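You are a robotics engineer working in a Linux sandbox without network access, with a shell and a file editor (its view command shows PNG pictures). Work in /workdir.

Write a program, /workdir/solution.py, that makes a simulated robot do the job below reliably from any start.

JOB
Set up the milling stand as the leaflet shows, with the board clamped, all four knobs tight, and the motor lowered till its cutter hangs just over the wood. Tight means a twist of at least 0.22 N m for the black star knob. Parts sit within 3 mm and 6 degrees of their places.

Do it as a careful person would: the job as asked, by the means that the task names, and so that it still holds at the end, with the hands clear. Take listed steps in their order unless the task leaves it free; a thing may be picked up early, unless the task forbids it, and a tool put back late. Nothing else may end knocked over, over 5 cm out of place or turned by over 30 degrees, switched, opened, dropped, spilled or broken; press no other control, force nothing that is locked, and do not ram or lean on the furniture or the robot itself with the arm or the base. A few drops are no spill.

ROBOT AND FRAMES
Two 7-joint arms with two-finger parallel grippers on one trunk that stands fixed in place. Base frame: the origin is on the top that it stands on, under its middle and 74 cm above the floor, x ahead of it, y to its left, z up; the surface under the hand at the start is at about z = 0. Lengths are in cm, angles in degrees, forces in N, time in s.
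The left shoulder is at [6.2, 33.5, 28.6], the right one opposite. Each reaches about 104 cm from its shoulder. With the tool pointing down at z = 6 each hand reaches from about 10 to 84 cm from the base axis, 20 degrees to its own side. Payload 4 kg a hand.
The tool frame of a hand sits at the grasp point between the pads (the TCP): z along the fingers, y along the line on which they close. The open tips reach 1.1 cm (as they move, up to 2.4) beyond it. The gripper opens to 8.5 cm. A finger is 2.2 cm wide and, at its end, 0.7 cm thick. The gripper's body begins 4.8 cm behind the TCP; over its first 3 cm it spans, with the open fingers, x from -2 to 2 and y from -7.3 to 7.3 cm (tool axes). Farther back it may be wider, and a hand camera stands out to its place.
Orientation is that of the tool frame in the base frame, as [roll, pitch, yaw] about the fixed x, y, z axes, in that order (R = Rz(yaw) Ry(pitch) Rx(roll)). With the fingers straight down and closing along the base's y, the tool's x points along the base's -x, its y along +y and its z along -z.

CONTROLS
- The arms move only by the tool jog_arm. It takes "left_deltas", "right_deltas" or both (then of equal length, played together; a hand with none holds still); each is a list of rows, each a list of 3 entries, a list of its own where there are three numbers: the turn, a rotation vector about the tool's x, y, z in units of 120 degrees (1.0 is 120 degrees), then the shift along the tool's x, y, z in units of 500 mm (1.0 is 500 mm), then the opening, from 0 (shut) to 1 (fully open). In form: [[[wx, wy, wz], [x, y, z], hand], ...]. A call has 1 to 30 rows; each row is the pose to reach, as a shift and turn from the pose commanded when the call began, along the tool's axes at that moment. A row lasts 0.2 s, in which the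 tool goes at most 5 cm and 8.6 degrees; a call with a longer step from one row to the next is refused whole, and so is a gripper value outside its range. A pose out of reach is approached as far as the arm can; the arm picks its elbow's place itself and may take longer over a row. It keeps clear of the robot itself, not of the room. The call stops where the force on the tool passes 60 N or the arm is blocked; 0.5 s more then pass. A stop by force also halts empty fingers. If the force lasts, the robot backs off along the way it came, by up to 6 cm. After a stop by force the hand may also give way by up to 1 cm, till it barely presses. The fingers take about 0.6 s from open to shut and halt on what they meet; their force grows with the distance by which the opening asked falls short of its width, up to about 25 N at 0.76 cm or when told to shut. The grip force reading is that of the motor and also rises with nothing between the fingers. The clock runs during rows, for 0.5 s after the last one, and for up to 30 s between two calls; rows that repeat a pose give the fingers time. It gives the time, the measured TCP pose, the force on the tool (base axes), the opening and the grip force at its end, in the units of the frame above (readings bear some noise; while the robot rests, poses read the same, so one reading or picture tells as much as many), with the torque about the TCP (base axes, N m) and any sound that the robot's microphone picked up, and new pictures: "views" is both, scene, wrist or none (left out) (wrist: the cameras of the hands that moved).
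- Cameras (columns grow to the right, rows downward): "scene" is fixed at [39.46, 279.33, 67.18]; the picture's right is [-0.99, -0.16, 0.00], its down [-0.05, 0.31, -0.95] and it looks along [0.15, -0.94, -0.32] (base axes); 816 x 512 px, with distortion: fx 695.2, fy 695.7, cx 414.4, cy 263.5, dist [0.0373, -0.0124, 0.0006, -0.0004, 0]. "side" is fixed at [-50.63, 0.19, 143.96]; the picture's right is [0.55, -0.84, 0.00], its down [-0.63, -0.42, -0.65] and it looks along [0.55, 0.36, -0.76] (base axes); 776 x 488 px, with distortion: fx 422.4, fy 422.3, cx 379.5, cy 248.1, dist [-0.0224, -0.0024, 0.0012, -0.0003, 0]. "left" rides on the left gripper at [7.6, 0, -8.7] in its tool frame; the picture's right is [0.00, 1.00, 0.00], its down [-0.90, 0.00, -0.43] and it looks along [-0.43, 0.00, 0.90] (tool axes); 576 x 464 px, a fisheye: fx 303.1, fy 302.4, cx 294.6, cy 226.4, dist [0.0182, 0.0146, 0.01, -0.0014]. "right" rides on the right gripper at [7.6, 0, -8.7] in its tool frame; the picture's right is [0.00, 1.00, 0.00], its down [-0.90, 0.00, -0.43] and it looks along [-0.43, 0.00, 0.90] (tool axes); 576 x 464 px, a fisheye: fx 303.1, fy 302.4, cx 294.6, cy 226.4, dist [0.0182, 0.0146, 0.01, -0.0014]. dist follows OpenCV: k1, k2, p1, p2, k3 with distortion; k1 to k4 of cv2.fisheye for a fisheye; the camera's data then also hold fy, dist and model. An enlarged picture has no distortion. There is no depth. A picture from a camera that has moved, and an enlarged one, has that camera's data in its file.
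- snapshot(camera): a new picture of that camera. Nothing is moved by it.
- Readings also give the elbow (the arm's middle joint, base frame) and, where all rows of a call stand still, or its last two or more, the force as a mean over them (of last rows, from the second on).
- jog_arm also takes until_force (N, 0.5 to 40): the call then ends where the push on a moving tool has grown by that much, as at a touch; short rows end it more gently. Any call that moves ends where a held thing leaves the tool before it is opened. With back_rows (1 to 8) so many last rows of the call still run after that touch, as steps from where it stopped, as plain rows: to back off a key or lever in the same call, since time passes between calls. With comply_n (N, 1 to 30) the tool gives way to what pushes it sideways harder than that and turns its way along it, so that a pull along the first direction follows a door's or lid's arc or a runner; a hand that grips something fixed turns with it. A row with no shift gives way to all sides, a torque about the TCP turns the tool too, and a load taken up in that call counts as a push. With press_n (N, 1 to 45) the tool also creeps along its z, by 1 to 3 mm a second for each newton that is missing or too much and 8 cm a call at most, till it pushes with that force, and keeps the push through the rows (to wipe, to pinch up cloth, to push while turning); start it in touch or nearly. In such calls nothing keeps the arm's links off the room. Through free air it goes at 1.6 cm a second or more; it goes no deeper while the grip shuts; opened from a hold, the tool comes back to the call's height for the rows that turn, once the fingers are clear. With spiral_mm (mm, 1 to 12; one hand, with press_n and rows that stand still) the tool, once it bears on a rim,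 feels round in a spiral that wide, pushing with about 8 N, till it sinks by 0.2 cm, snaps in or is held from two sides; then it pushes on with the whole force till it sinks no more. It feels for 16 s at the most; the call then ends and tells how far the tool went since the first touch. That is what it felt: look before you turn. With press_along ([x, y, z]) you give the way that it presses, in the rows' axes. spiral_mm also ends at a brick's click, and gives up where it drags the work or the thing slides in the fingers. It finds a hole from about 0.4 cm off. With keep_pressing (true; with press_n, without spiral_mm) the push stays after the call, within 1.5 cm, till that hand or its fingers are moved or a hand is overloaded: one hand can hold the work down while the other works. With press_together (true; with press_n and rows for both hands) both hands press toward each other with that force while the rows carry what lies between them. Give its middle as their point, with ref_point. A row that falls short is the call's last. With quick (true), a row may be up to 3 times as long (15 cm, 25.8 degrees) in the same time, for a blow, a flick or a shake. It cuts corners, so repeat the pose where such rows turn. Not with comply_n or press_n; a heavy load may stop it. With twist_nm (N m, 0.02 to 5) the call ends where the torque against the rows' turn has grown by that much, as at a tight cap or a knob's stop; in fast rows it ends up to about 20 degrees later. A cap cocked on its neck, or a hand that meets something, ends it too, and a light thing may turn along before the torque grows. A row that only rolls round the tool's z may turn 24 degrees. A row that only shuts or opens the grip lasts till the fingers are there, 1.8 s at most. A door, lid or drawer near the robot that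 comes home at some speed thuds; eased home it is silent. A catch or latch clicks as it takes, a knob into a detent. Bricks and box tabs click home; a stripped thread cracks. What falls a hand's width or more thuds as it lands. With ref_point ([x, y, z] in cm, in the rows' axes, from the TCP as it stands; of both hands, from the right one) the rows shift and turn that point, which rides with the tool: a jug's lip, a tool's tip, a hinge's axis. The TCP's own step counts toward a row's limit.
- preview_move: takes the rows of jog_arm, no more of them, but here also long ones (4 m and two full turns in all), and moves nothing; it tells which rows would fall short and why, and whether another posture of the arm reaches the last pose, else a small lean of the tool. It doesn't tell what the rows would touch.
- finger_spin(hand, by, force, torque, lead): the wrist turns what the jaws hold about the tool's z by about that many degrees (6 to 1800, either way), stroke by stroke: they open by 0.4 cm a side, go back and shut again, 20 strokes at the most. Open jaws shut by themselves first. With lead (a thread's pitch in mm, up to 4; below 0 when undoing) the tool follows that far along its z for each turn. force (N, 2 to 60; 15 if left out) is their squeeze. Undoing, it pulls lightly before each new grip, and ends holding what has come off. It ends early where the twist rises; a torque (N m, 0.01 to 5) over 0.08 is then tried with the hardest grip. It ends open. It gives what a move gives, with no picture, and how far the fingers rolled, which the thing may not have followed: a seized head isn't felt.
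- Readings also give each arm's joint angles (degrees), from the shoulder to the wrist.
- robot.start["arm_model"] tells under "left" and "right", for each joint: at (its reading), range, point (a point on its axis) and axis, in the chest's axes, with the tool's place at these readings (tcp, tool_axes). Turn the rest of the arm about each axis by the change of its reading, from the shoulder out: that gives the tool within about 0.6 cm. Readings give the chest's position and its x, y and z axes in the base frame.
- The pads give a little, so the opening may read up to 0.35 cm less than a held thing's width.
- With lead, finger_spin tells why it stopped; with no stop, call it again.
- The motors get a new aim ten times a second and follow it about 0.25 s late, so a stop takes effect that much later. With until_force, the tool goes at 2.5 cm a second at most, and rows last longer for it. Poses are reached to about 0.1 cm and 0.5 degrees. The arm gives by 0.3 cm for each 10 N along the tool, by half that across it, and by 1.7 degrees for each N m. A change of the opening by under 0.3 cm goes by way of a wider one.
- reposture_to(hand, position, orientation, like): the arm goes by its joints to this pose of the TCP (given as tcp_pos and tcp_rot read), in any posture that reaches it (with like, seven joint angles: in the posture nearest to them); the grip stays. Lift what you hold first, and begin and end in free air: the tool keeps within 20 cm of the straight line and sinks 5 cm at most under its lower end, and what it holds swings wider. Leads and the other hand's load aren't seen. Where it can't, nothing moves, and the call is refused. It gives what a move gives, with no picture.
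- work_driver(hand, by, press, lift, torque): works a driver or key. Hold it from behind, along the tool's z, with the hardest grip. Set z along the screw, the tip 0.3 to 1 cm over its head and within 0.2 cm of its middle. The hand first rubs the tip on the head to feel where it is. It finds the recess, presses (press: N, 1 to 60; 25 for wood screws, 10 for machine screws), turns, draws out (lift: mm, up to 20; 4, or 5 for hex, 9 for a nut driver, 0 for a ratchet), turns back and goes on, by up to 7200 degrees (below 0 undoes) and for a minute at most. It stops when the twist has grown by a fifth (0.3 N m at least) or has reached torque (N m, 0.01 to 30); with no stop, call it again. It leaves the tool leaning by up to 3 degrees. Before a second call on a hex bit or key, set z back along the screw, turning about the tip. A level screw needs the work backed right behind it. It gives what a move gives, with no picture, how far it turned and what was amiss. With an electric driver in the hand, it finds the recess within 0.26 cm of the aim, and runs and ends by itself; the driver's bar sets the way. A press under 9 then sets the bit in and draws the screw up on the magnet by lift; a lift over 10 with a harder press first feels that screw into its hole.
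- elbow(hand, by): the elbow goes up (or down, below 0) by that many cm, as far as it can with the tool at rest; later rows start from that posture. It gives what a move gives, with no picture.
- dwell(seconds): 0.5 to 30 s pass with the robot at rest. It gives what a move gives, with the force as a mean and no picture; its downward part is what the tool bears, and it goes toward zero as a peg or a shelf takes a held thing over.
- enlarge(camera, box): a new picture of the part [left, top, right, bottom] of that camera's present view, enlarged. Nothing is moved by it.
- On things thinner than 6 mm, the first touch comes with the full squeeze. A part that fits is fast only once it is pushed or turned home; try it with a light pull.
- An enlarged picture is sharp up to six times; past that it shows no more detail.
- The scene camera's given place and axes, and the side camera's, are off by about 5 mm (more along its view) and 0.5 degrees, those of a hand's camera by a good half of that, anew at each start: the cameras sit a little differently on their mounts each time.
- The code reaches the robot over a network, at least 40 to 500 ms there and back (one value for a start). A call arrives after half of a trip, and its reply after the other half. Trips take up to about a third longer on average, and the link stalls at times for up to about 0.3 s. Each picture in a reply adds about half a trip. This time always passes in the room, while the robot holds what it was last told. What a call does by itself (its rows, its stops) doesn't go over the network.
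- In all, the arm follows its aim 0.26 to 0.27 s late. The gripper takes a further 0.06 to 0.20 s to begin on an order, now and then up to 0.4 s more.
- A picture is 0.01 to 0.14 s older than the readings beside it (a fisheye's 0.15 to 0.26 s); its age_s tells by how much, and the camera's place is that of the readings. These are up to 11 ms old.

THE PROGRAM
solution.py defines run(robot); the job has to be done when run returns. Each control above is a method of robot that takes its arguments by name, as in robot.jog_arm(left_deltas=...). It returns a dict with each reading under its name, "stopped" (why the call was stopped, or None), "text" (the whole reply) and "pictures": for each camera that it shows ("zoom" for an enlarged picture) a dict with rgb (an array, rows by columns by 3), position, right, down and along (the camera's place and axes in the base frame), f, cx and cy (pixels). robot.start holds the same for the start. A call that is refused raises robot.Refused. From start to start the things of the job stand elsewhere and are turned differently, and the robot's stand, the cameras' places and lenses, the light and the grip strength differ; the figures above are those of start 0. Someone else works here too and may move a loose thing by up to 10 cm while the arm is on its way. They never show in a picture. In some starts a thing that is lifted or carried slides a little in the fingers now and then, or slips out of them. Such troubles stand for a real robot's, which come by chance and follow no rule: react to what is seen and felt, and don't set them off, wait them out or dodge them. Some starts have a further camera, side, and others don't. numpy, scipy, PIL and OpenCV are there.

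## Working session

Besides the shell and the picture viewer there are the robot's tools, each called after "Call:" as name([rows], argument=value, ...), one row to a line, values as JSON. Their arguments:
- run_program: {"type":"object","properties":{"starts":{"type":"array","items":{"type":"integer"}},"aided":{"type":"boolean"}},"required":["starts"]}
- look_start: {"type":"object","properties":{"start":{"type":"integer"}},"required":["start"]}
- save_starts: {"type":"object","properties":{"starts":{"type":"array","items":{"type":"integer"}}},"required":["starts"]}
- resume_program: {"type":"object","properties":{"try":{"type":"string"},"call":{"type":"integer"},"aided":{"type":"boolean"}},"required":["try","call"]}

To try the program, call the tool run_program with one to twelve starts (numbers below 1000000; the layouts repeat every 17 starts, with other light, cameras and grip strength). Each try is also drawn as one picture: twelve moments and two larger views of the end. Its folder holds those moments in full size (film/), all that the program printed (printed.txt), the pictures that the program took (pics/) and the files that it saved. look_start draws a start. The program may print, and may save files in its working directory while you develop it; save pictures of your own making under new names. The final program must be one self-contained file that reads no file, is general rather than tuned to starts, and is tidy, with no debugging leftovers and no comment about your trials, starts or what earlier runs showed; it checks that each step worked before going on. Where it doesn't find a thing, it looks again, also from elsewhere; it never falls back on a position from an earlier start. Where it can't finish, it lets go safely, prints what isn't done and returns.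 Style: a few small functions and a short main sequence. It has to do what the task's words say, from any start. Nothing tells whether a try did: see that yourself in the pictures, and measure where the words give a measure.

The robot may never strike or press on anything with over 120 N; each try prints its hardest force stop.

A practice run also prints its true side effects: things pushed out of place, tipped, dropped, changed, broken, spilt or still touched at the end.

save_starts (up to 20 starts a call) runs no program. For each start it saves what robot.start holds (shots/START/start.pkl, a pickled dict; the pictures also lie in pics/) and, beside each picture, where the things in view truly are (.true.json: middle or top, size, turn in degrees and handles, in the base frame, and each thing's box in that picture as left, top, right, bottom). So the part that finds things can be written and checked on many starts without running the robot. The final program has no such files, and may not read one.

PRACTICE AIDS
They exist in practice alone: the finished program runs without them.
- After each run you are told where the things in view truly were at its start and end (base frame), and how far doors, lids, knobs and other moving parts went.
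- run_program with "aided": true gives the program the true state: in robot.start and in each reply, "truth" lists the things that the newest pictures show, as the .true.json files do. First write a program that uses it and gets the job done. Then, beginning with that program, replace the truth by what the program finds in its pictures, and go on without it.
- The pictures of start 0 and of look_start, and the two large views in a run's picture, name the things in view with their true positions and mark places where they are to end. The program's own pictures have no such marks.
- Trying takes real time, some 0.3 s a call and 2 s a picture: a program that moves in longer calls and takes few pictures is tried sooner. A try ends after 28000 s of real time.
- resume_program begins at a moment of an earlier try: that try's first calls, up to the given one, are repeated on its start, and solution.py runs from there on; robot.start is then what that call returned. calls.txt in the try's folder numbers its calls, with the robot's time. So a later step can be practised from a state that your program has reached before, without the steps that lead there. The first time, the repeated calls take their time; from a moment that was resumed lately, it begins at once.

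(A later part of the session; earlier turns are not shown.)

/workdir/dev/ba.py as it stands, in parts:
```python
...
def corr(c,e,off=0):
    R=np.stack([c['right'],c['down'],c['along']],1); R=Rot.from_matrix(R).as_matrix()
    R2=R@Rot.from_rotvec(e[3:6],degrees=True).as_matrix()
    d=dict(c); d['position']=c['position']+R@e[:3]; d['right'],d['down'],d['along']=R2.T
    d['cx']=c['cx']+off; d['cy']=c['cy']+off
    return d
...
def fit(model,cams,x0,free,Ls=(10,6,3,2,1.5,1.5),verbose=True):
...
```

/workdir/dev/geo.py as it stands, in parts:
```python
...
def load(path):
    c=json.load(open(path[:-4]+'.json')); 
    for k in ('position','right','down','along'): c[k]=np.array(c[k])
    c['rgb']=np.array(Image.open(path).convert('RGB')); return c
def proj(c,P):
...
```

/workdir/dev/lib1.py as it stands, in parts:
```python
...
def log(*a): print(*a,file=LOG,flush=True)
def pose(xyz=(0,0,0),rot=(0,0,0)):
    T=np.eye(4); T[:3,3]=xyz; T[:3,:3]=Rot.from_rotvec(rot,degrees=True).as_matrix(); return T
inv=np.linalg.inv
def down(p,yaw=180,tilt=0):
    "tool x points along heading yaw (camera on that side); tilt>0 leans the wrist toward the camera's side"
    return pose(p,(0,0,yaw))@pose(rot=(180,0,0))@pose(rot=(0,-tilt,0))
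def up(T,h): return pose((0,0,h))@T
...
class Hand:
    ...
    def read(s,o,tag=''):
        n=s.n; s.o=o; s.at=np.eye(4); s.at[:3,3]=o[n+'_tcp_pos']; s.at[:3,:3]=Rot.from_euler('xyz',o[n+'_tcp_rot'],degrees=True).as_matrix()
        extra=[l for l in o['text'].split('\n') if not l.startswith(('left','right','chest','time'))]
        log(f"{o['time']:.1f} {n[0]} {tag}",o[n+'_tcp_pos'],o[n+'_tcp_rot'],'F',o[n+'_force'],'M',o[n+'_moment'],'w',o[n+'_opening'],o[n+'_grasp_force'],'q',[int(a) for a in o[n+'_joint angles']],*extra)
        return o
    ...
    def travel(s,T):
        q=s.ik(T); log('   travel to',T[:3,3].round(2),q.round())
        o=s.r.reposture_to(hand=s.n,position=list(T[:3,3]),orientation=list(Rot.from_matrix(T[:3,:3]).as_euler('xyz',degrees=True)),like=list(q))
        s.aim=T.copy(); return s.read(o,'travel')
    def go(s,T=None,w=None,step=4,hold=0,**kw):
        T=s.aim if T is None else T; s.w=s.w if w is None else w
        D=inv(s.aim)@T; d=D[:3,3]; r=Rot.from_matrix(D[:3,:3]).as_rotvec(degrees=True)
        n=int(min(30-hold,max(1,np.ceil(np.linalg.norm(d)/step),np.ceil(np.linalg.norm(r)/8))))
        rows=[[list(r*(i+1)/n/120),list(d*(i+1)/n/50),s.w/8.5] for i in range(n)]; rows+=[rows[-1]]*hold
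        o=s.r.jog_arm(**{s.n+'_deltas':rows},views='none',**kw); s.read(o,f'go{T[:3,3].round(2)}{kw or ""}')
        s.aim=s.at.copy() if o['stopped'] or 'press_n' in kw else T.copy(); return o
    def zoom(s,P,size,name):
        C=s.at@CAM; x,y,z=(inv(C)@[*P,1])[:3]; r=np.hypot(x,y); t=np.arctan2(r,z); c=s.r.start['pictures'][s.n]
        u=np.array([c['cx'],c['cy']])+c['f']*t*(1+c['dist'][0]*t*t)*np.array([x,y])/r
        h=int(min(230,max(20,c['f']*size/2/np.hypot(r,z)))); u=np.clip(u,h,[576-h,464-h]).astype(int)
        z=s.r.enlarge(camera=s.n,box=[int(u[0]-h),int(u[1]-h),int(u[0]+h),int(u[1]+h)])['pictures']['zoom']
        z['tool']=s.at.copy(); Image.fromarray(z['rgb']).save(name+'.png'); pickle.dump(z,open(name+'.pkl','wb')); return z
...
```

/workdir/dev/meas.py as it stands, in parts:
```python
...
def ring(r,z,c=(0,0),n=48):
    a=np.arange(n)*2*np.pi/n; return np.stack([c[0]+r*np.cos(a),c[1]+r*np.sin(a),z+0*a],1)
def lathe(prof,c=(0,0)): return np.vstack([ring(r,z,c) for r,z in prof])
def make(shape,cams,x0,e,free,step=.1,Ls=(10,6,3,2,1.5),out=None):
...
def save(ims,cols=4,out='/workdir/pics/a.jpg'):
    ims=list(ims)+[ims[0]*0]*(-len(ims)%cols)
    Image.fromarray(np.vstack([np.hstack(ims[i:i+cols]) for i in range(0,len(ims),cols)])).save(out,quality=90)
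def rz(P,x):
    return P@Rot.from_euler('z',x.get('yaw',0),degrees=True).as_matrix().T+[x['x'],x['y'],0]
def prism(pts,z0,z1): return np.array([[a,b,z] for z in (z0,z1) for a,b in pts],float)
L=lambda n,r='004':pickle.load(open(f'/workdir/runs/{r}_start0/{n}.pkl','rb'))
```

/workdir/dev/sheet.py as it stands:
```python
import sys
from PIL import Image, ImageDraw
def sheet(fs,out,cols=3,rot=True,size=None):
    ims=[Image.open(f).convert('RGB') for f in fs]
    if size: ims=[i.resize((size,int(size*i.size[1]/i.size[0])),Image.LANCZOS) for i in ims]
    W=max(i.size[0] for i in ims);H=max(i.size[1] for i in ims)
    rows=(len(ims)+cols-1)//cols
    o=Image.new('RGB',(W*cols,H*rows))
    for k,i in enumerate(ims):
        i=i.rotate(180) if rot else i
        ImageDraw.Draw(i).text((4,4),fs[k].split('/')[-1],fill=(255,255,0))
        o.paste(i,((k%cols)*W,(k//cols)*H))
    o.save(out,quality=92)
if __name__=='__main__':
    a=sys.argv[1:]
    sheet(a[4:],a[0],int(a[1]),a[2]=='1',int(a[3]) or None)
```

View /workdir/pics/a.jpg

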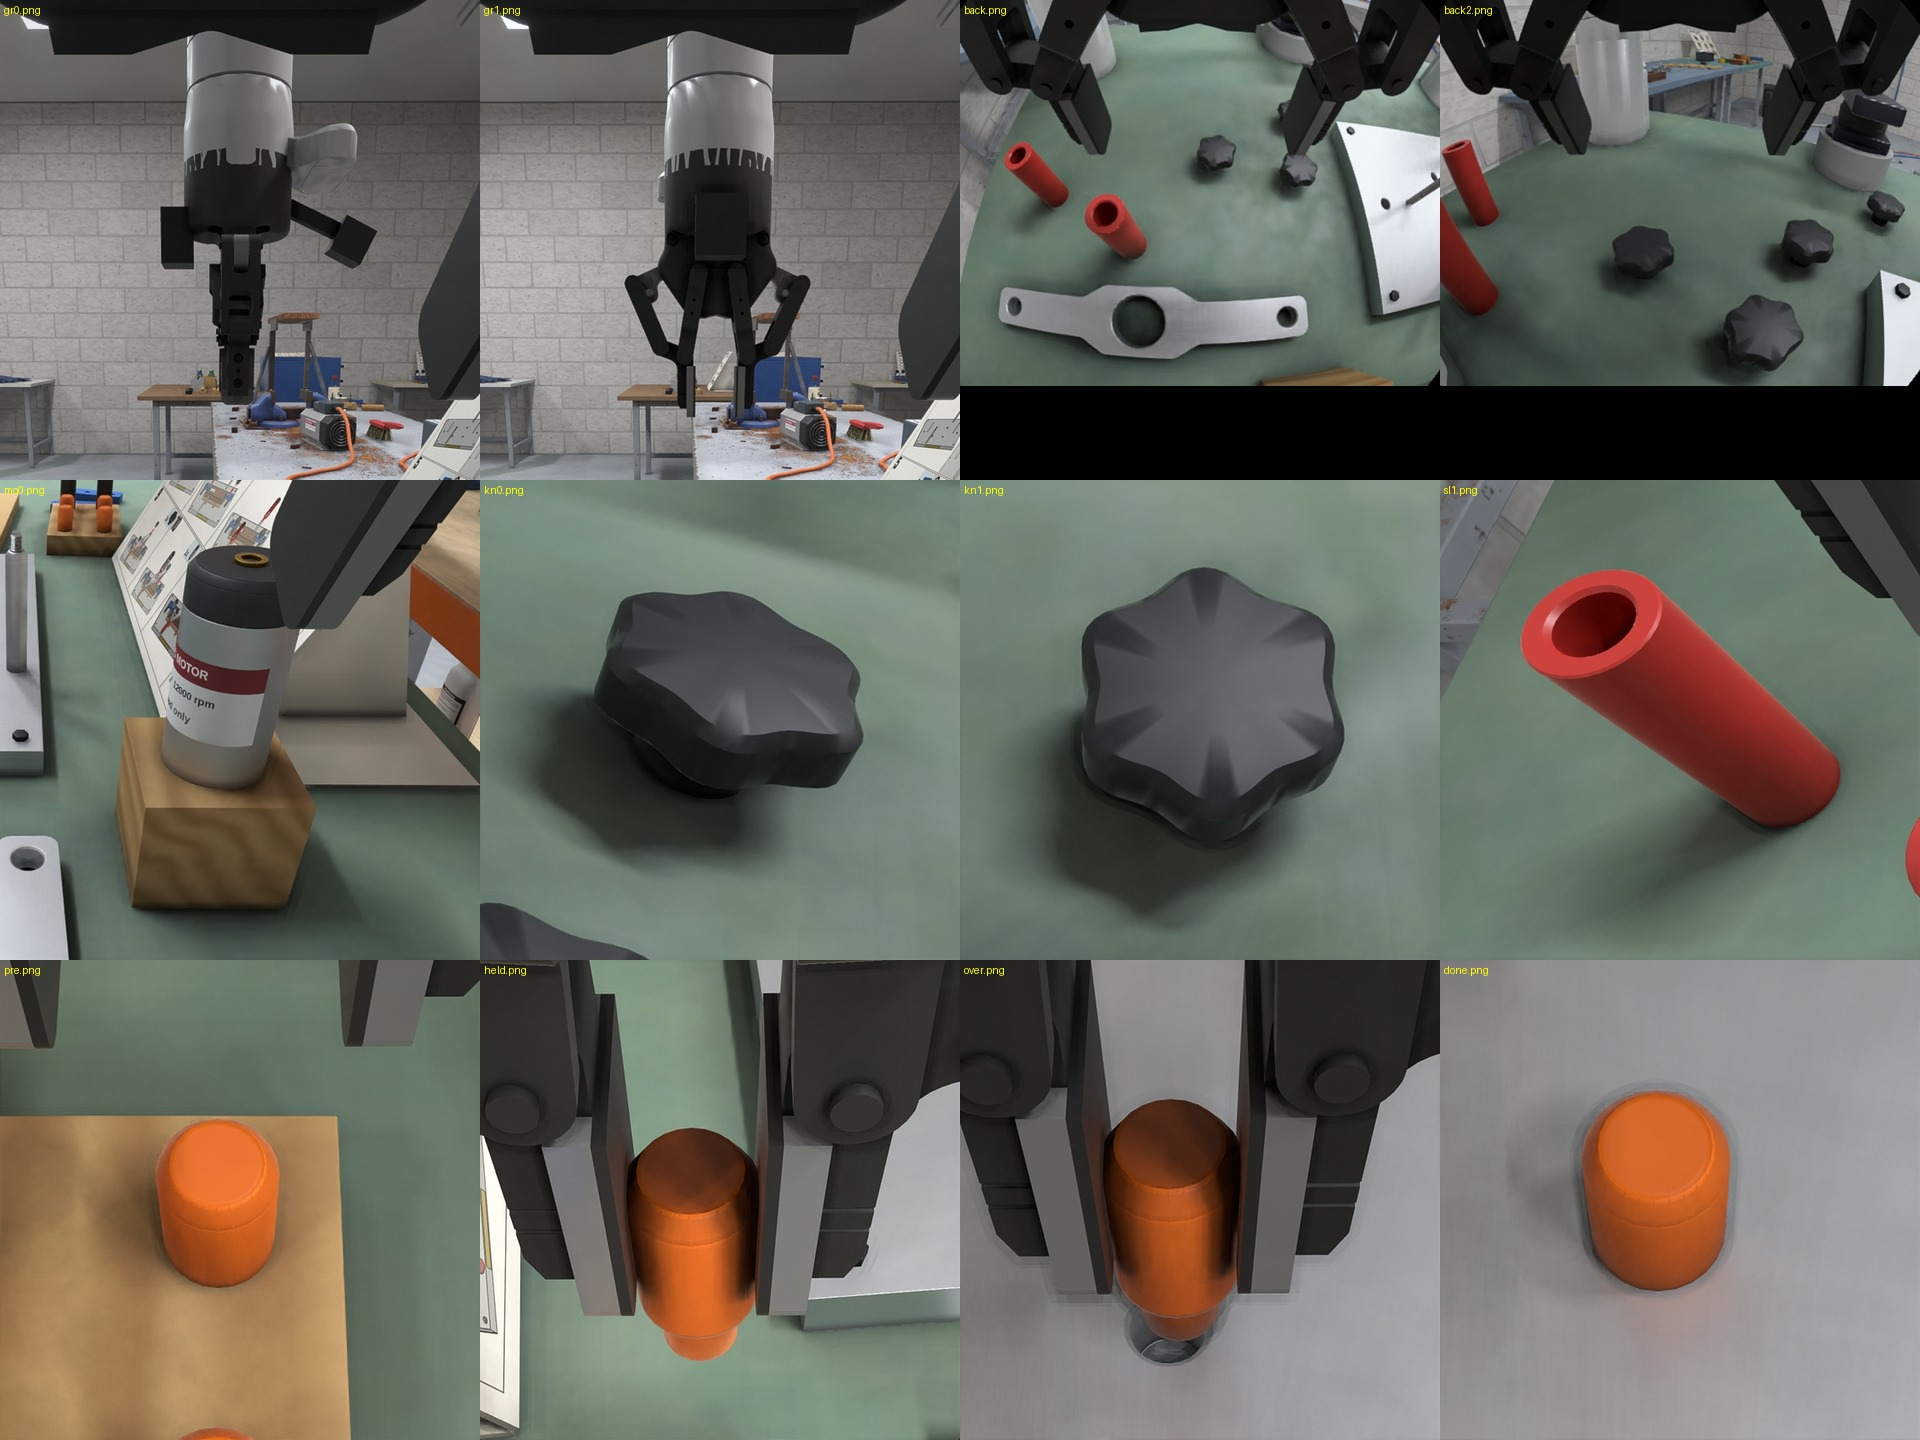

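```bash
cd /workdir/dev; cat > m2.py <<'EOF'
from meas import *
M=lambda n:L(n,'006')
x=dict(a=11,b=19,z=2,hx=3.7,hy=5,py=15.8,r=.71,x=30.54,y=20.05,yaw=0,rx=0,ry=0,off=-.5,**{'e%d'%i:0 for i in range(6)})
E=['e%d'%i for i in range(6)]
x=fit(plate,[M(f'rc{k}') for k in range(4)],x,['x','y','yaw']+E,Ls=(12,8,5,3,2,1.5))
e=np.array([x[k] for k in E]); np.save('eR0.npy',e)
def bridge(x):
    l,w,W=x['l'],x['w'],x['W'];q=x['q']
    def sym(o): o=o+[(a,-b) for a,b in o[::-1]]; return o+[(-a,-b) for a,b in o]
    bar=sym([(l-q,-w),(l-.3*q,-w+.3*q),(l,-w+q)]); mid=sym([(x['m'],-W),(x['n'],-w)])
    return [rz(prism(bar,0,1.6),x),rz(prism(mid,0,1.6),x)],[rz(ring(r,1.6,(c,0)),x) for c,r in((0,x['R']),(x['d'],x['r']),(-x['d'],x['r']))]
x,i1=make(bridge,[M('br0'),M('br1')]+[L('bridge_'+k) for k in 'clr'],dict(l=13.8,w=1.7,W=2.9,q=.6,m=2.8,n=4.8,R=2.3,r=1,d=12,x=40.6,y=-20.5,yaw=-89),e,['l','w','W','m','n','R','r','d','x','y','yaw'],step=.2,Ls=(6,4,3,2,1.5))
def sleeve(x): return [lathe([(x['r'],0),(x['r'],x['h'])],(x['x'],x['y']))],[ring(x['i'],x['h']-.15,(x['x'],x['y']))]
x,i2=make(sleeve,[M('sl0'),L('sleeve')],dict(r=1.4,h=7.8,i=.85,x=33.8,y=-21.8),e,['r','i','x','y'])
def knob(x):
    a=np.arange(72)*np.pi/36; r=x['r']+x['k']*np.cos(6*a)
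    s=[]
    for i in range(6):
        j=(np.arange(-6,7)+12*i)%72
        s.append(rz(np.array([[0,0,2]]+[[r[m]*f*np.cos(a[m]),r[m]*f*np.sin(a[m]),z] for m in j for f,z in((1,x['z0']),(1,x['z1']),(x['f'],x['z2']))]),x))
    return s+[lathe([(x['hub'],0),(x['hub'],1.5)],(x['x'],x['y']))],[]
x,i3=make(knob,[M('kn0'),M('kn1'),L('knob')],dict(r=1.85,k=.15,z0=1.35,z1=2.1,z2=2.35,f=.9,hub=1.0,x=18.7,y=-4.5,yaw=121),e,['r','k','z0','z1','z2','f','hub','x','y','yaw'],step=.05)
def motor(x): return [lathe([(x['r'],x['z0']),(x['r'],x['h']-.3),(x['r']-.3,x['h'])],(x['x'],x['y']))],[]
x,i4=make(motor,[M('mo0'),L('motor')],dict(r=2.6,z0=6,h=16.9,x=49.9,y=-6.5),e,['r','z0','h','x','y'],step=.2)
def box(x): return [rz(prism([(-x['a'],-x['b']),(x['a'],-x['b']),(x['a'],x['b']),(-x['a'],x['b'])],0,x['h']),x)],[]
x,i5=make(box,[M('mo0'),L('motor')],dict(a=4,b=4,h=6.2,x=49.9,y=-6.5,yaw=0),e,['a','b','h','x','y','yaw'],step=.2,Ls=(20,10,6,3,2))
p=pickle.load(open('plate0.pkl','rb')); eL=np.array([p['e%d'%i] for i in range(6)])
x,i6=make(box,[L('rack'),L('rack2'),L('pale')],dict(a=4.5,b=6.8,h=2.4,x=47.9,y=50.65,yaw=-5),eL,['a','b','h','x','y','yaw'],step=.2,Ls=(20,10,6,3,2))
g=[]
for n in ('gr0','gr1'):
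    c=corr(M(n),e,-.5); xs=38+14-(np.arange(576)+.5)/20; zs=25+24-(np.arange(576)+.5)/20
    X,Z=np.meshgrid(xs[::-1],zs); u=proj(c,np.stack([X,0*X+22,Z],-1)).astype(np.float32); im=cv2.remap(c['rgb'],u[...,0],u[...,1],1)
    im=(255*(im/255)**.6).astype(np.uint8)
    for v in range(-14,15,2):
        k=576-int((14-v)*20); im[:,min(k,575)]=(255,255,0) if v==0 else im[:,min(k,575)]//2+(0,100,0)
    for v in range(-4,24,2):
        k=int((24-v)*20); im[k]=(255,255,0) if v==0 else im[k]//2+(0,100,0)
    g.append(im)
save(i1[1:3]+i3+i4[1:]+i5[:1]+i6[2:]+g,cols=5)
EOF
time python3 m2.py
```

```text
median abs res px [0.2  0.17 0.14 0.27]
{'x': 30.469, 'y': 20.006, 'yaw': 0.187, 'e0': -0.004, 'e1': -0.133, 'e2': 0.644, 'e3': 0.077, 'e4': 0.367, 'e5': -0.252}
0.25 {'l': 13.777, 'w': 1.687, 'W': 2.895, 'm': 2.878, 'n': 4.826, 'R': 2.29, 'r': 0.929, 'd': 12.027, 'x': 40.626, 'y': -20.488, 'yaw': -88.83}
0.21 {'r': 1.399, 'i': 0.844, 'x': 33.813, 'y': -21.822}
0.29 {'r': 1.865, 'k': 0.145, 'z0': 1.387, 'z1': 2.165, 'z2': 2.447, 'f': 0.91, 'hub': 0.828, 'x': 18.693, 'y': -4.509, 'yaw': 121.238}
0.3 {'r': 2.595, 'z0': 6.259, 'h': 17.134, 'x': 49.783, 'y': -6.517}
0.24 {'a': 3.988, 'b': 3.982, 'h': 6.836, 'x': 49.793, 'y': -6.516, 'yaw': 0.066}
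0.18 {'a': 4.32, 'b': 6.795, 'h': 2.299, 'x': 47.95, 'y': 50.685, 'yaw': -5.138}
real	0m11.621s
user	0m10.390s
sys	0m0.592s
```

View /workdir/pics/a.jpg

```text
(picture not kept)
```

```bash
cd /workdir; cat dev/lib1.py > solution.py; cat >> solution.py <<'EOF'
def run(robot):
    L=Hand(robot,'left'); R=Hand(robot,'right')
    def err(h,T): return f"{np.round((h.at[:3,3]-T[:3,3])*10,1)}"
    def rows(h,T,fr):
        D=inv(h.aim)@T; d=D[:3,3]
        o=robot.jog_arm(**{h.n+'_deltas':[[[0,0,0],list(d*f/50),1.0] for f in fr]},views='none'); h.read(o,'rows'); h.aim=T
    for h,p,yaw in((L,[34,20,16],85),(R,[30,-15,14],30),(R,[30,25,17],60)):
        if p[1]==25: L.travel(down([30,60,30],30))
        T=down(p,yaw)
        for mode in range(5):
            h.travel(up(T,10)); s=f'mode{mode} '; t0=h.o['time']
            if mode==0: h.travel(T)
            if mode==1: n=10; rows(h,T,[(1-np.cos(np.pi*(i+1)/n))/2 for i in range(n)])
            if mode==2: rows(h,T,[.3,.6,.8,.9,.95,.975,.99,1,1,1,1,1,1,1,1,1,1,1,1,1])
            if mode==3:
                h.go(T); s+=err(h,T)
                for i in range(3):
                    A=T.copy(); h.aim=h.aim.copy(); h.aim[:3,3]=h.at[:3,3]; h.go(T); s+=err(h,T)
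            if mode==4: rows(h,T,[.35,.7,1,1.04,1.04,.97,.97,1.02,1.02,.99,.99,1.005,1,1])
            s+=' => '+err(h,T)+f" t={h.o['time']-t0:.1f}"
            h.go(up(T,-1),step=.25); s+=' -1: '+err(h,up(T,-1))
            h.go(up(T,-2),until_force=8); s+=' -2: '+err(h,up(T,-2))
            print(s)
EOF
```

```text
(no output)
```

Call:
run_program(starts=[0,19,22])

```text
start 0: the program ran to its end; ended at 131 s after 70 calls; force stops 0; side effects: none; picture: runs/007_start0/film.png
truly, at the start (base frame, cm): orange stop peg middle [45.2, 46.3, 3.1], turned -95.0 degrees; orange stop peg middle [49.8, 45.9, 3.1], turned -95.0 degrees; orange stop peg middle [45.6, 50.9, 3.1], turned -95.0 degrees; orange stop peg middle [50.2, 50.4, 3.1], turned -95.0 degrees; pale packing board middle [35.8, 54.4, 0.9], turned -96.0 degrees; dark hardwood board middle [18.7, 47.8, 1.0], turned -129.0 degrees; black heel post middle [46.0, 55.4, 4.1], turned -95.0 degrees; blue strap clamp middle [48.2, 62.0, 0.6], turned -8.0 degrees; red depth sleeve middle [33.8, -21.8, 3.9], turned -107.0 degrees; black heel post middle [50.6, 55.0, 4.1], turned -95.0 degrees; blue strap clamp middle [50.6, 68.0, 0.6], turned -20.0 degrees; red depth sleeve middle [28.9, -30.8, 3.9], turned -95.0 degrees; motor bridge middle [40.6, -20.5, 0.8], turned -89.0 degrees; milling motor middle [49.9, -6.5, 9.4], turned -90.0 degrees; black star knob middle [9.9, 3.1, 1.2], turned 90.0 degrees; black star knob middle [18.7, -4.5, 1.2], turned 121.0 degrees
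truly, at the end (base frame, cm): orange stop peg middle [45.2, 46.3, 3.1], turned -95.0 degrees; orange stop peg middle [49.8, 45.9, 3.1], turned -95.0 degrees; orange stop peg middle [45.6, 50.9, 3.1], turned -95.0 degrees; orange stop peg middle [50.2, 50.4, 3.1], turned -95.0 degrees; pale packing board middle [35.8, 54.4, 0.9], turned -96.0 degrees; dark hardwood board middle [18.7, 47.8, 1.0], turned -129.0 degrees; black heel post middle [46.0, 55.4, 4.1], turned -95.0 degrees; blue strap clamp middle [48.2, 62.0, 0.6], turned -8.0 degrees; red depth sleeve middle [33.8, -21.8, 3.9], turned -107.0 degrees; black heel post middle [50.6, 55.0, 4.1], turned -95.0 degrees; blue strap clamp middle [50.6, 68.0, 0.6], turned -20.0 degrees; red depth sleeve middle [28.9, -30.8, 3.9], turned -95.0 degrees; motor bridge middle [40.6, -20.5, 0.8], turned -89.0 degrees; milling motor middle [49.9, -6.5, 9.4], turned -90.0 degrees; black star knob middle [9.9, 3.1, 1.2], turned 90.0 degrees; black star knob middle [18.7, -4.5, 1.2], turned 121.0 degrees
mode0  => [-0.2  0.4 -0.7] t=1.9 -1: [-0.2  1.2 -0.1] -2: [-0.2  1.   0.8]
mode1  => [-0.4  0.4 -0.2] t=2.5 -1: [-0.9 -0.9  0. ] -2: [-1.   0.8 -0.2]
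mode2  => [-0.9 -0.9 -1.6] t=4.5 -1: [ 0.4  0.1 -1.3] -2: [-0.4  0.5 -1.1]
mode3 [-0.8  0.5  0.4][ 0.1 -0.3  0.1][ 0.2 -0.2  0.2][1.2 0.  0.1] => [1.2 0.  0.1] t=3.6 -1: [-0.2 -0.1 -0.4] -2: [-0.6  0.2 -0.1]
mode4  => [-1.1  0.4 -0.2] t=3.4 -1: [ 0.  -0.5  0.7] -2: [-0.1 -0.5 -0.1]
mode0  => [-0.2 -0.3 -0.4] t=1.8 -1: [-0.3  0.7 -0.1] -2: [0.7 0.8 0. ]
mode1  => [-1.6 -1.2 -0.1] t=2.6 -1: [ 0.4 -0.5  0.3] -2: [-0.4 -0.4  1.2]
mode2  => [-0.2  0.3  0.5] t=4.6 -1: [-0.2  0.2  0. ] -2: [0.1 0.5 0.3]
mode3 [ 0.  -0.1  0.6][-0.3 -0.4 -0.3][-0.3  0.9 -0.2][-0.1 -0.8 -0.4] => [-0.1 -0.8 -0.4] t=3.6 -1: [ 1.  -0.4 -0.4] -2: [ 0.4 -0.3 -0.4]
mode4  => [-0.6 -0.8 -0.6] t=3.4 -1: [-0.3  0.  -0.5] -2: [ 0.2  0.1 -0.9]
mode0  => [-0.1 -0.3 -0.7] t=1.6 -1: [ 0.1 -1.1  0.6] -2: [ 0.3 -0.5  0. ]
mode1  => [-0.5 -0.7 -0.7] t=2.6 -1: [-0.1 -0.7  0.1] -2: [-0.7  0.3  0.6]
mode2  => [-0.7 -0.1  0.1] t=4.6 -1: [ 0.3 -0.6 -0.2] -2: [ 0.6 -0.5  0.6]
mode3 [-0.6  0.  -1.2][-0.5 -0.1  1.1][ 0.5 -0.1  0.8][ 0.4  0.3 -0.4] => [ 0.4  0.3 -0.4] t=3.7 -1: [ 0.6  0.4 -1.3] -2: [ 0.6 -1.1 -1.3]
mode4  => [0.2 0.  0.3] t=3.4 -1: [ 0.2 -0.5  0. ] -2: [ 0.3 -0.4 -0.7]

start 19: the program ran to its end; ended at 152 s after 70 calls; force stops 0; side effects: none; picture: runs/007_start19/film.png
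truly, at the start (base frame, cm): orange stop peg middle [46.1, 36.6, 3.1], turned -90.0 degrees; orange stop peg middle [50.7, 36.6, 3.1], turned -90.0 degrees; orange stop peg middle [46.1, 41.2, 3.1], turned -90.0 degrees; orange stop peg middle [50.7, 41.2, 3.1], turned -90.0 degrees; pale packing board middle [35.2, 45.8, 0.9], turned -97.0 degrees; dark hardwood board middle [18.6, 45.6, 1.0], turned -81.0 degrees; black heel post middle [46.1, 45.8, 4.1], turned -90.0 degrees; blue strap clamp middle [51.0, 51.8, 0.6], turned -10.0 degrees; red depth sleeve middle [13.0, -25.8, 3.9], turned -111.0 degrees; black heel post middle [50.7, 45.8, 4.1], turned -90.0 degrees; blue strap clamp middle [50.3, 59.3, 0.6], turned -4.0 degrees; red depth sleeve middle [26.0, -31.1, 3.9], turned -52.0 degrees; motor bridge middle [37.8, -28.7, 0.8], turned -91.0 degrees; milling motor middle [47.8, -19.8, 9.4], turned -100.0 degrees; black star knob middle [21.9, -16.7, 1.2], turned 104.0 degrees; black star knob middle [25.7, -23.8, 1.2], turned 86.0 degrees
truly, at the end (base frame, cm): orange stop peg middle [46.1, 36.6, 3.1], turned -90.0 degrees; orange stop peg middle [50.7, 36.6, 3.1], turned -90.0 degrees; orange stop peg middle [46.1, 41.2, 3.1], turned -90.0 degrees; orange stop peg middle [50.7, 41.2, 3.1], turned -90.0 degrees; pale packing board middle [35.2, 45.8, 0.9], turned -97.0 degrees; dark hardwood board middle [18.6, 45.6, 1.0], turned -81.0 degrees; black heel post middle [46.1, 45.8, 4.1], turned -90.0 degrees; blue strap clamp middle [51.0, 51.8, 0.6], turned -10.0 degrees; red depth sleeve middle [13.0, -25.8, 3.9], turned -111.0 degrees; black heel post middle [50.7, 45.8, 4.1], turned -90.0 degrees; blue strap clamp middle [50.3, 59.3, 0.6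], turned -4.0 degrees; red depth sleeve middle [26.0, -31.1, 3.9], turned -52.0 degrees; motor bridge middle [37.8, -28.7, 0.8], turned -91.0 degrees; milling motor middle [47.8, -19.8, 9.4], turned -100.0 degrees; black star knob middle [21.9, -16.7, 1.2], turned 104.0 degrees; black star knob middle [25.7, -23.8, 1.2], turned 86.0 degrees
mode0  => [0.  0.4 0.2] t=1.9 -1: [ 0.9 -1.  -0.2] -2: [ 0.2 -0.6  0. ]
mode1  => [ 0.3 -0.7 -0.5] t=2.7 -1: [ 0.1 -0.1  0. ] -2: [-0.2  0.3 -1. ]
mode2  => [-0.4  1.1 -0.1] t=4.7 -1: [0.4 0.6 0.5] -2: [0.  0.7 0.7]
mode3 [ 1.1 -0.5 -1. ][-0.8 -0.3 -0.3][0.1 0.6 0.7][-0.2 -0.5  0.7] => [-0.2 -0.5  0.7] t=4.1 -1: [-0.2  0.1  0.6] -2: [-1.   0.9  1. ]
mode4  => [-0.4 -0.4 -0.1] t=3.5 -1: [-0.2  0.2 -0.3] -2: [-0.4  0.4 -0.8]
mode0  => [-0.1  0.3 -0.6] t=2.0 -1: [-0.6 -0.5  0.3] -2: [-0.9 -0.8 -0.2]
mode1  => [-0.9 -0.2  0. ] t=2.7 -1: [-0.7 -0.3 -0.9] -2: [-1.  -0.4 -0.1]
mode2  => [ 0.5 -1.  -0.6] t=4.8 -1: [ 0.   0.4 -0.4] -2: [-0.2 -0.1 -0.5]
mode3 [ 0.6  0.1 -1.2][0.4 0.1 0.2][0.3 0.1 0. ][-0.5 -0.4  1.1] => [-0.5 -0.4  1.1] t=4.1 -1: [-1.3  0.3  1.3] -2: [-1.7  0.2  0.9]
mode4  => [-0.5 -1.4  0.4] t=3.6 -1: [ 0.3 -0.6  0. ] -2: [-1.2 -1.1  0.1]
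mode0  => [-0.3  0.5 -0.6] t=1.7 -1: [ 0.  -0.5  0.1] -2: [-0.7  0.3  0.2]
mode1  => [-0.1 -0.4 -0.2] t=2.8 -1: [-0.2  0.  -0.3] -2: [-0.8  1.6  0.5]
mode2  => [-0.3  0.3 -0.2] t=4.8 -1: [-0.6 -0.1 -0.3] -2: [ 0.2 -0.3 -0.1]
mode3 [-0.3 -0.7  1.5][ 0.6 -0.4 -1.5][-0.3  0.5  0.5][-0.2  0.6  0.3] => [-0.2  0.6  0.3] t=4.2 -1: [-0.6 -0.3 -1. ] -2: [ 0.  -0.8  0.1]
mode4  => [ 0.6  0.1 -0.2] t=3.5 -1: [ 0.1  0.1 -0.4] -2: [0.3 0.2 0.5]

start 22: the program ran to its end; ended at 155 s after 70 calls; force stops 0; side effects: none; picture: runs/007_start22/film.png
truly, at the start (base frame, cm): orange stop peg middle [43.5, 45.9, 3.1], turned -92.0 degrees; orange stop peg middle [48.1, 45.8, 3.1], turned -92.0 degrees; orange stop peg middle [43.7, 50.5, 3.1], turned -92.0 degrees; orange stop peg middle [48.3, 50.4, 3.1], turned -92.0 degrees; pale packing board middle [34.3, 56.5, 0.9], turned -95.0 degrees; dark hardwood board middle [18.2, 53.9, 1.0], turned -114.0 degrees; black heel post middle [43.8, 55.1, 4.1], turned -92.0 degrees; blue strap clamp middle [46.0, 61.5, 0.6], turned -3.0 degrees; red depth sleeve middle [17.7, -10.5, 3.9], turned -126.0 degrees; black heel post middle [48.4, 55.0, 4.1], turned -92.0 degrees; blue strap clamp middle [56.2, 64.7, 0.6], turned 13.0 degrees; red depth sleeve middle [25.0, -20.6, 3.9], turned -76.0 degrees; motor bridge middle [38.2, -17.0, 0.8], turned -90.0 degrees; milling motor middle [47.9, -10.1, 9.4], turned -85.0 degrees; black star knob middle [16.0, 1.4, 1.2], turned 86.0 degrees; black star knob middle [25.1, -11.6, 1.2], turned 74.0 degrees
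truly, at the end (base frame, cm): orange stop peg middle [43.5, 45.9, 3.1], turned -92.0 degrees; orange stop peg middle [48.1, 45.8, 3.1], turned -92.0 degrees; orange stop peg middle [43.7, 50.5, 3.1], turned -92.0 degrees; orange stop peg middle [48.3, 50.4, 3.1], turned -92.0 degrees; pale packing board middle [34.3, 56.5, 0.9], turned -95.0 degrees; dark hardwood board middle [18.2, 53.9, 1.0], turned -114.0 degrees; black heel post middle [43.8, 55.1, 4.1], turned -92.0 degrees; blue strap clamp middle [46.0, 61.5, 0.6], turned -3.0 degrees; red depth sleeve middle [17.7, -10.5, 3.9], turned -126.0 degrees; black heel post middle [48.4, 55.0, 4.1], turned -92.0 degrees; blue strap clamp middle [56.2, 64.7, 0.6], turned 13.0 degrees; red depth sleeve middle [25.0, -20.6, 3.9], turned -76.0 degrees; motor bridge middle [38.2, -17.0, 0.8], turned -90.0 degrees; milling motor middle [47.9, -10.1, 9.4], turned -85.0 degrees; black star knob middle [16.0, 1.4, 1.2], turned 86.0 degrees; black star knob middle [25.1, -11.6, 1.2], turned 74.0 degrees
mode0  => [ 0.2  0.3 -0.5] t=2.2 -1: [ 0.6 -0.5 -0.7] -2: [ 0.7 -0.3 -0.7]
mode1  => [-0.6  0.5 -0.3] t=3.0 -1: [0.2 0.  0.3] -2: [0.1 0.3 0. ]
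mode2  => [-0.8  0.5 -0.1] t=4.9 -1: [ 0.8  0.8 -0.7] -2: [-0.2 -0.2  0.7]
mode3 [-1.7  1.  -2.8][ 0.7 -1.1  1.2][ 0.6  0.4 -0.1][-0.1 -0.3  0.1] => [-0.1 -0.3  0.1] t=5.0 -1: [ 0.4 -0.5  1.6] -2: [-0.4  0.6  1.6]
mode4  => [-1.2 -0.1 -0.4] t=3.7 -1: [-0.3 -1.  -0.4] -2: [ 1.  -0.3 -0.8]
mode0  => [-0.6  0.   0.1] t=2.2 -1: [-0.3  0.2  0.1] -2: [ 0.4 -0.4  0.2]
mode1  => [ 0.4  0.2 -0.9] t=3.0 -1: [-0.6  0.1 -1.4] -2: [-1.2 -0.3 -0.3]
mode2  => [ 0.  -0.4 -1.1] t=5.0 -1: [-0.6  0.5  0. ] -2: [-0.3  0.6  0.8]
mode3 [-0.8  1.3 -0.1][0.5 0.3 0.5][-0.7 -0.6  0.4][-0.6 -0.6  0.4] => [-0.6 -0.6  0.4] t=5.0 -1: [-0.3 -2.  -0.4] -2: [-0.4 -1.9 -0.5]
mode4  => [-1.1 -0.9 -0.1] t=3.8 -1: [-0.7 -0.4  0.3] -2: [-0.2 -0.2 -0.4]
mode0  => [-0.3  0.3 -0.4] t=2.0 -1: [-0.1  0.8 -0.7] -2: [-0.5  0.5 -0.3]
mode1  => [ 0.5  0.9 -1.1] t=3.0 -1: [-0.3  0.   0.1] -2: [-0.1  0.3  0.1]
mode2  => [ 0.2 -0.4  0.8] t=4.9 -1: [ 0.3 -0.1 -0.1] -2: [0.2 0.1 0.7]
mode3 [ 0.6 -1.   0.4][ 0.6  0.8 -0.7][-0.2  0.1  0.3][-0.1  0.   0. ] => [-0.1  0.   0. ] t=5.0 -1: [ 0.1  0.6 -0.3] -2: [-0.3  0.4 -0.6]
mode4  => [ 0.  -0.5  0.1] t=3.8 -1: [-0.3  0.7 -0.6] -2: [-0.4  0.7 -0.9]
```

```bash
cd /workdir; cat >> dev/lib1.py <<'EOF'
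def settle(h,T,tol=.06):
    for i in range(4):
        e=h.at[:3,3]-T[:3,3]
        if np.linalg.norm(e)<tol: break
        h.aim=h.aim.copy(); h.aim[:3,3]=T[:3,3]+e*.7; h.go(T)
def pick(h,P,gz,yaw,w,lift=14,name=None):
    G=down(P[:3,3]+[0,0,gz] if np.isscalar(gz) else (P@[*gz,1])[:3],yaw)
    h.travel(up(G,lift)); h.go(up(G,4),w=w); h.go(G,until_force=6); settle(h,G,.1); h.go(w=0); h.go(hold=1)
    g=inv(h.at)@P; h.go(up(G,lift),step=2.5)
    if name: h.zoom(h.at[:3,3]-[0,0,2],min(30,w*2.5),name)
    return g
def place(h,T,g,lead,w,lift=14,force=8):
    H=T@inv(g); h.travel(up(H,lift)); h.go(up(H,lead+.4),step=2.5); settle(h,up(H,lead+.4))
    h.go(up(H,-.4),until_force=force); log('   short by',(h.at[:3,3]-H[:3,3]).round(2))
    if h.at[2,3]-H[2,3]>.2:
        h.go(press_n=15,spiral_mm=4,hold=3); log('   short by',(h.at[:3,3]-H[:3,3]).round(2))
        h.go(up(H,-.4),until_force=force); log('   short by',(h.at[:3,3]-H[:3,3]).round(2))
    if w: h.go(w=w); h.go(up(H,lift))
    return H
EOF
cat dev/lib1.py > solution.py; cat >> solution.py <<'EOF'
def run(robot):
    L=Hand(robot,'left'); R=Hand(robot,'right')
    R.travel(down([35,-30,28],0))
    for p,(hx,hy),yaw in (((45.24,46.32),(3.7,-5),0),((49.82,45.91),(-3.7,-5),0),((45.65,50.9),(3.7,5),0),((50.23,50.49),(-3.7,5),-20)):
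        P=pose([*p,2.4]); g=pick(L,P,2.9,85,3); place(L,pose(O+[hx,hy,2],(0,0,yaw-85)),g,1.4,3)
    g=pick(L,pose([35.8,54.4,0],(0,0,-96)),2.4,84,7.2,name='hpale'); place(L,pose(O+[0,0,2],(0,0,-90)),g,2.7,6.5,lift=16)
    g=pick(L,pose([18.7,47.8,0],(0,0,-129)),2.5,51,7.2,name='hdark',lift=12) if 0 else None
    P=pose([18.7,47.8,0],(0,0,-129)); G=down([18.7,47.8,2.5],51,20); h=L
    h.travel(up(G,14)); h.go(up(G,4),w=7.2); h.go(G,until_force=6); settle(h,G,.1); h.go(w=0); h.go(hold=1)
    g=inv(h.at)@P; h.go(up(G,16),step=2.5); h.zoom(h.at[:3,3]-[0,0,2],25,'hdark')
    place(L,pose(O+[0,0,3.8],(0,0,-90)),g,.9,6.5)
    for p,y in (((46.06,55.48),-15.8),((50.64,55.07),15.8)):
        g=pick(L,pose([*p,2.4]),4.2,85,3.2,name='hpost'); place(L,pose(O+[0,y,2],(0,0,5)),g,1.4,3.2)
    g=pick(L,pose([47.18,62.16,0],(0,0,-8)),(1,0,2.6),-8,3.8,lift=18,name='hstrap'); place(L,pose(O+[0,12.2,5.8],(0,0,90)),g,2.3,3.8)
    g=pick(L,pose([49.66,68.34,0],(0,0,-20)),(1,0,2.6),-20,3.8,lift=18); place(L,pose(O+[0,-12.2,5.8],(0,0,-90)),g,2.3,3.8)
    L.zoom(O+[0,-12,6],14,'strapdone')
    L.travel(down([30,55,30],30))
    OR=np.array([30.47,20.0,0])
    g=pick(R,pose([18.693,-4.509,0]),3.2,121.2-60,5,lift=18,name='hknob')
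    H=place(R,pose(OR+[0.04,-12.2,8.1],(0,0,0)),g,0,0,lift=8,force=5)
    R.zoom(R.at[:3,3]-[0,0,2],9,'knobon')
EOF
```

```text
(no output)
```

Call:
run_program(starts=[0])

```text
start 0: the program ran to its end; ended at 310 s after 170 calls; force stops 0; side effects: mill knob1 is still touched; picture: runs/008_start0/film.png
truly, at the start (base frame, cm): orange stop peg middle [45.2, 46.3, 3.1], turned -95.0 degrees; orange stop peg middle [49.8, 45.9, 3.1], turned -95.0 degrees; orange stop peg middle [45.6, 50.9, 3.1], turned -95.0 degrees; orange stop peg middle [50.2, 50.4, 3.1], turned -95.0 degrees; pale packing board middle [35.8, 54.4, 0.9], turned -96.0 degrees; dark hardwood board middle [18.7, 47.8, 1.0], turned -129.0 degrees; black heel post middle [46.0, 55.4, 4.1], turned -95.0 degrees; blue strap clamp middle [48.2, 62.0, 0.6], turned -8.0 degrees; red depth sleeve middle [33.8, -21.8, 3.9], turned -107.0 degrees; black heel post middle [50.6, 55.0, 4.1], turned -95.0 degrees; blue strap clamp middle [50.6, 68.0, 0.6], turned -20.0 degrees; red depth sleeve middle [28.9, -30.8, 3.9], turned -95.0 degrees; motor bridge middle [40.6, -20.5, 0.8], turned -89.0 degrees; milling motor middle [49.9, -6.5, 9.4], turned -90.0 degrees; black star knob middle [9.9, 3.1, 1.2], turned 90.0 degrees; black star knob middle [18.7, -4.5, 1.2], turned 121.0 degrees
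truly, at the end (base frame, cm): orange stop peg middle [34.2, 15.0, 2.7], turned -167.0 degrees; orange stop peg middle [26.7, 15.0, 2.7], turned -168.0 degrees; orange stop peg middle [34.2, 25.0, 2.7], turned -168.0 degrees; orange stop peg middle [26.7, 25.0, 2.7], turned 171.0 degrees; pale packing board middle [30.6, 20.7, 2.9], turned -90.0 degrees; dark hardwood board middle [30.4, 20.1, 4.8], turned -90.0 degrees; black heel post middle [44.2, 51.0, 3.4], turned -142.0 degrees; blue strap clamp middle [30.4, 33.2, 6.4], turned 90.0 degrees; red depth sleeve middle [33.8, -21.8, 3.9], turned -107.0 degrees; black heel post middle [30.5, 35.8, 3.7], turned -88.0 degrees; blue strap clamp middle [30.5, 6.8, 6.0], turned -90.0 degrees; red depth sleeve middle [28.9, -30.8, 3.9], turned -95.0 degrees; motor bridge middle [40.6, -20.5, 0.8], turned -89.0 degrees; milling motor middle [49.9, -6.5, 9.4], turned -90.0 degrees; black star knob middle [9.9, 3.1, 1.2], turned 90.0 degrees; black star knob middle [30.5, 7.8, 9.0], turned 121.0 degrees
```

```bash
cd /workdir; R=$(ls -d runs/*_start0|tail -1); echo $R; tail -1 $R/calls.txt; grep -B1 'short by' $R/log.txt | sed 's/ M \[[^]]*\]//; s/ q \[[^]]*\]//; s/stopped in row [0-9]* ([a-z]* hand): //' | grep -v '^--' | cut -c1-260 ; python3 dev/sheet.py pics/a.jpg 4 1 480 $R/{hpale,hdark,hpost,hstrap,strapdone,hknob,knobon}.png
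```

```text
runs/008_start0
170 310.4 s enlarge
27.9 l go[34.26 15.1   4.56]{'until_force': 8} [34.26, 15.05, 4.96] [179.6, 0.1, 0.2] F [-0.6, -2.6, 0.8] w 1.81 25.1 the force on the tool changed by as much as was asked; the commanded pose now lies on the row's line, as far along as the tool got
   short by [-0.   -0.05  0.  ]
48.4 l go[26.84 15.01  4.53]{'until_force': 8} [26.89, 15.02, 4.92] [179.7, 0.3, -0.2] F [-2.7, -1.2, 1.4] w 1.76 24.5 the force on the tool changed by as much as was asked; the commanded pose now lies on the row's line, as far along as the tool got
   short by [ 0.05  0.01 -0.01]
72.1 l go[34.22 24.99  4.51]{'until_force': 8} [34.2, 24.99, 4.89] [-179.7, -0.3, -0.3] F [0.1, -0.8, 1.2] w 1.79 24.7 the force on the tool changed by as much as was asked; the commanded pose now lies on the row's line, as far along as the tool got
   short by [-0.02 -0.   -0.02]
100.1 l go[26.8  24.99  4.53]{'until_force': 8} [26.83, 25.01, 4.9] [179.9, 0.2, -20.2] F [-0.3, -0.4, 0.9] w 1.82 25.1 the force on the tool changed by as much as was asked; the commanded pose now lies on the row's line, as far along as the tool got
   short by [ 0.03  0.02 -0.03]
127.0 l go[30.54 20.02  4.02]{'until_force': 8} [30.58, 20.11, 4.97] [-179.8, 0.0, 89.9] F [0.5, -0.3, -0.9] w 5.44 24.9 the force on the tool changed by as much as was asked; the commanded pose now lies on the row's line, as far along as the tool got
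   short by [0.04 0.09 0.55]
144.0 l go[30.58 20.11  4.97]{'press_n': 15, 'spiral_mm': 4} [30.58, 20.46, 4.64] [179.7, -0.1, 89.9] F [-0.3, -1.3, 5.6] w 5.5 25.1 the left tool went since the first touch: [-0.02, 0.35, -0.28]
   short by [0.04 0.44 0.22]
145.0 l go[30.54 20.02  4.02]{'until_force': 8} [30.53, 20.58, 4.64] [179.9, -0.3, 89.8] F [-0.1, -0.9, 1.9] w 5.51 24.4 the force on the tool changed by as much as was asked; the commanded pose now lies on the row's line, as far along as the tool got
   short by [-0.01  0.56  0.22]
174.8 l go[30.51 20.07  5.89]{'until_force': 8} [30.45, 20.09, 6.28] [180.0, 19.9, 89.6] F [-0.1, 0.5, 4.4] w 5.49 24.5 the force on the tool changed by as much as was asked; the commanded pose now lies on the row's line, as far along as the tool got
   short by [-0.06  0.02 -0.01]
196.6 l go[30.54  4.23  5.75]{'until_force': 8} [30.51, 4.23, 5.64] [179.9, -0.2, 90.2] F [0.4, 0.6, 0.0] w 0.01 20.5
   short by [-0.03 -0.   -0.51]
220.1 l go[30.53 35.92  5.82]{'until_force': 8} [30.5, 35.96, 6.21] [-179.9, 0.3, 90.0] F [0.5, -1.0, 1.0] w 1.98 24.8 the force on the tool changed by as much as was asked; the commanded pose now lies on the row's line, as far along as the tool got
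   short by [-0.03  0.04 -0.01]
254.8 l go[30.44 33.28  7.98]{'until_force': 8} [30.39, 33.21, 8.42] [179.8, 0.0, 90.0] F [0.9, 0.5, -2.1] w 2.59 24.6 the force on the tool changed by as much as was asked; the commanded pose now lies on the row's line, as far along as the tool got
   short by [-0.05 -0.07  0.04]
283.2 l go[30.49  6.88  7.96]{'until_force': 8} [30.5, 6.89, 8.27] [179.8, 0.0, -90.3] F [-0.6, 0.0, -2.0] w 2.59 24.9 the force on the tool changed by as much as was asked; the commanded pose now lies on the row's line, as far along as the tool got
   short by [ 0.01  0.01 -0.09]
310.4 r go[30.46  7.84 10.89]{'until_force': 5} [30.48, 7.78, 10.91] [-180.0, 0.1, 61.1] F [-0.4, 0.2, -0.2] w 3.43 25.1
   short by [ 0.02 -0.06 -0.38]
```

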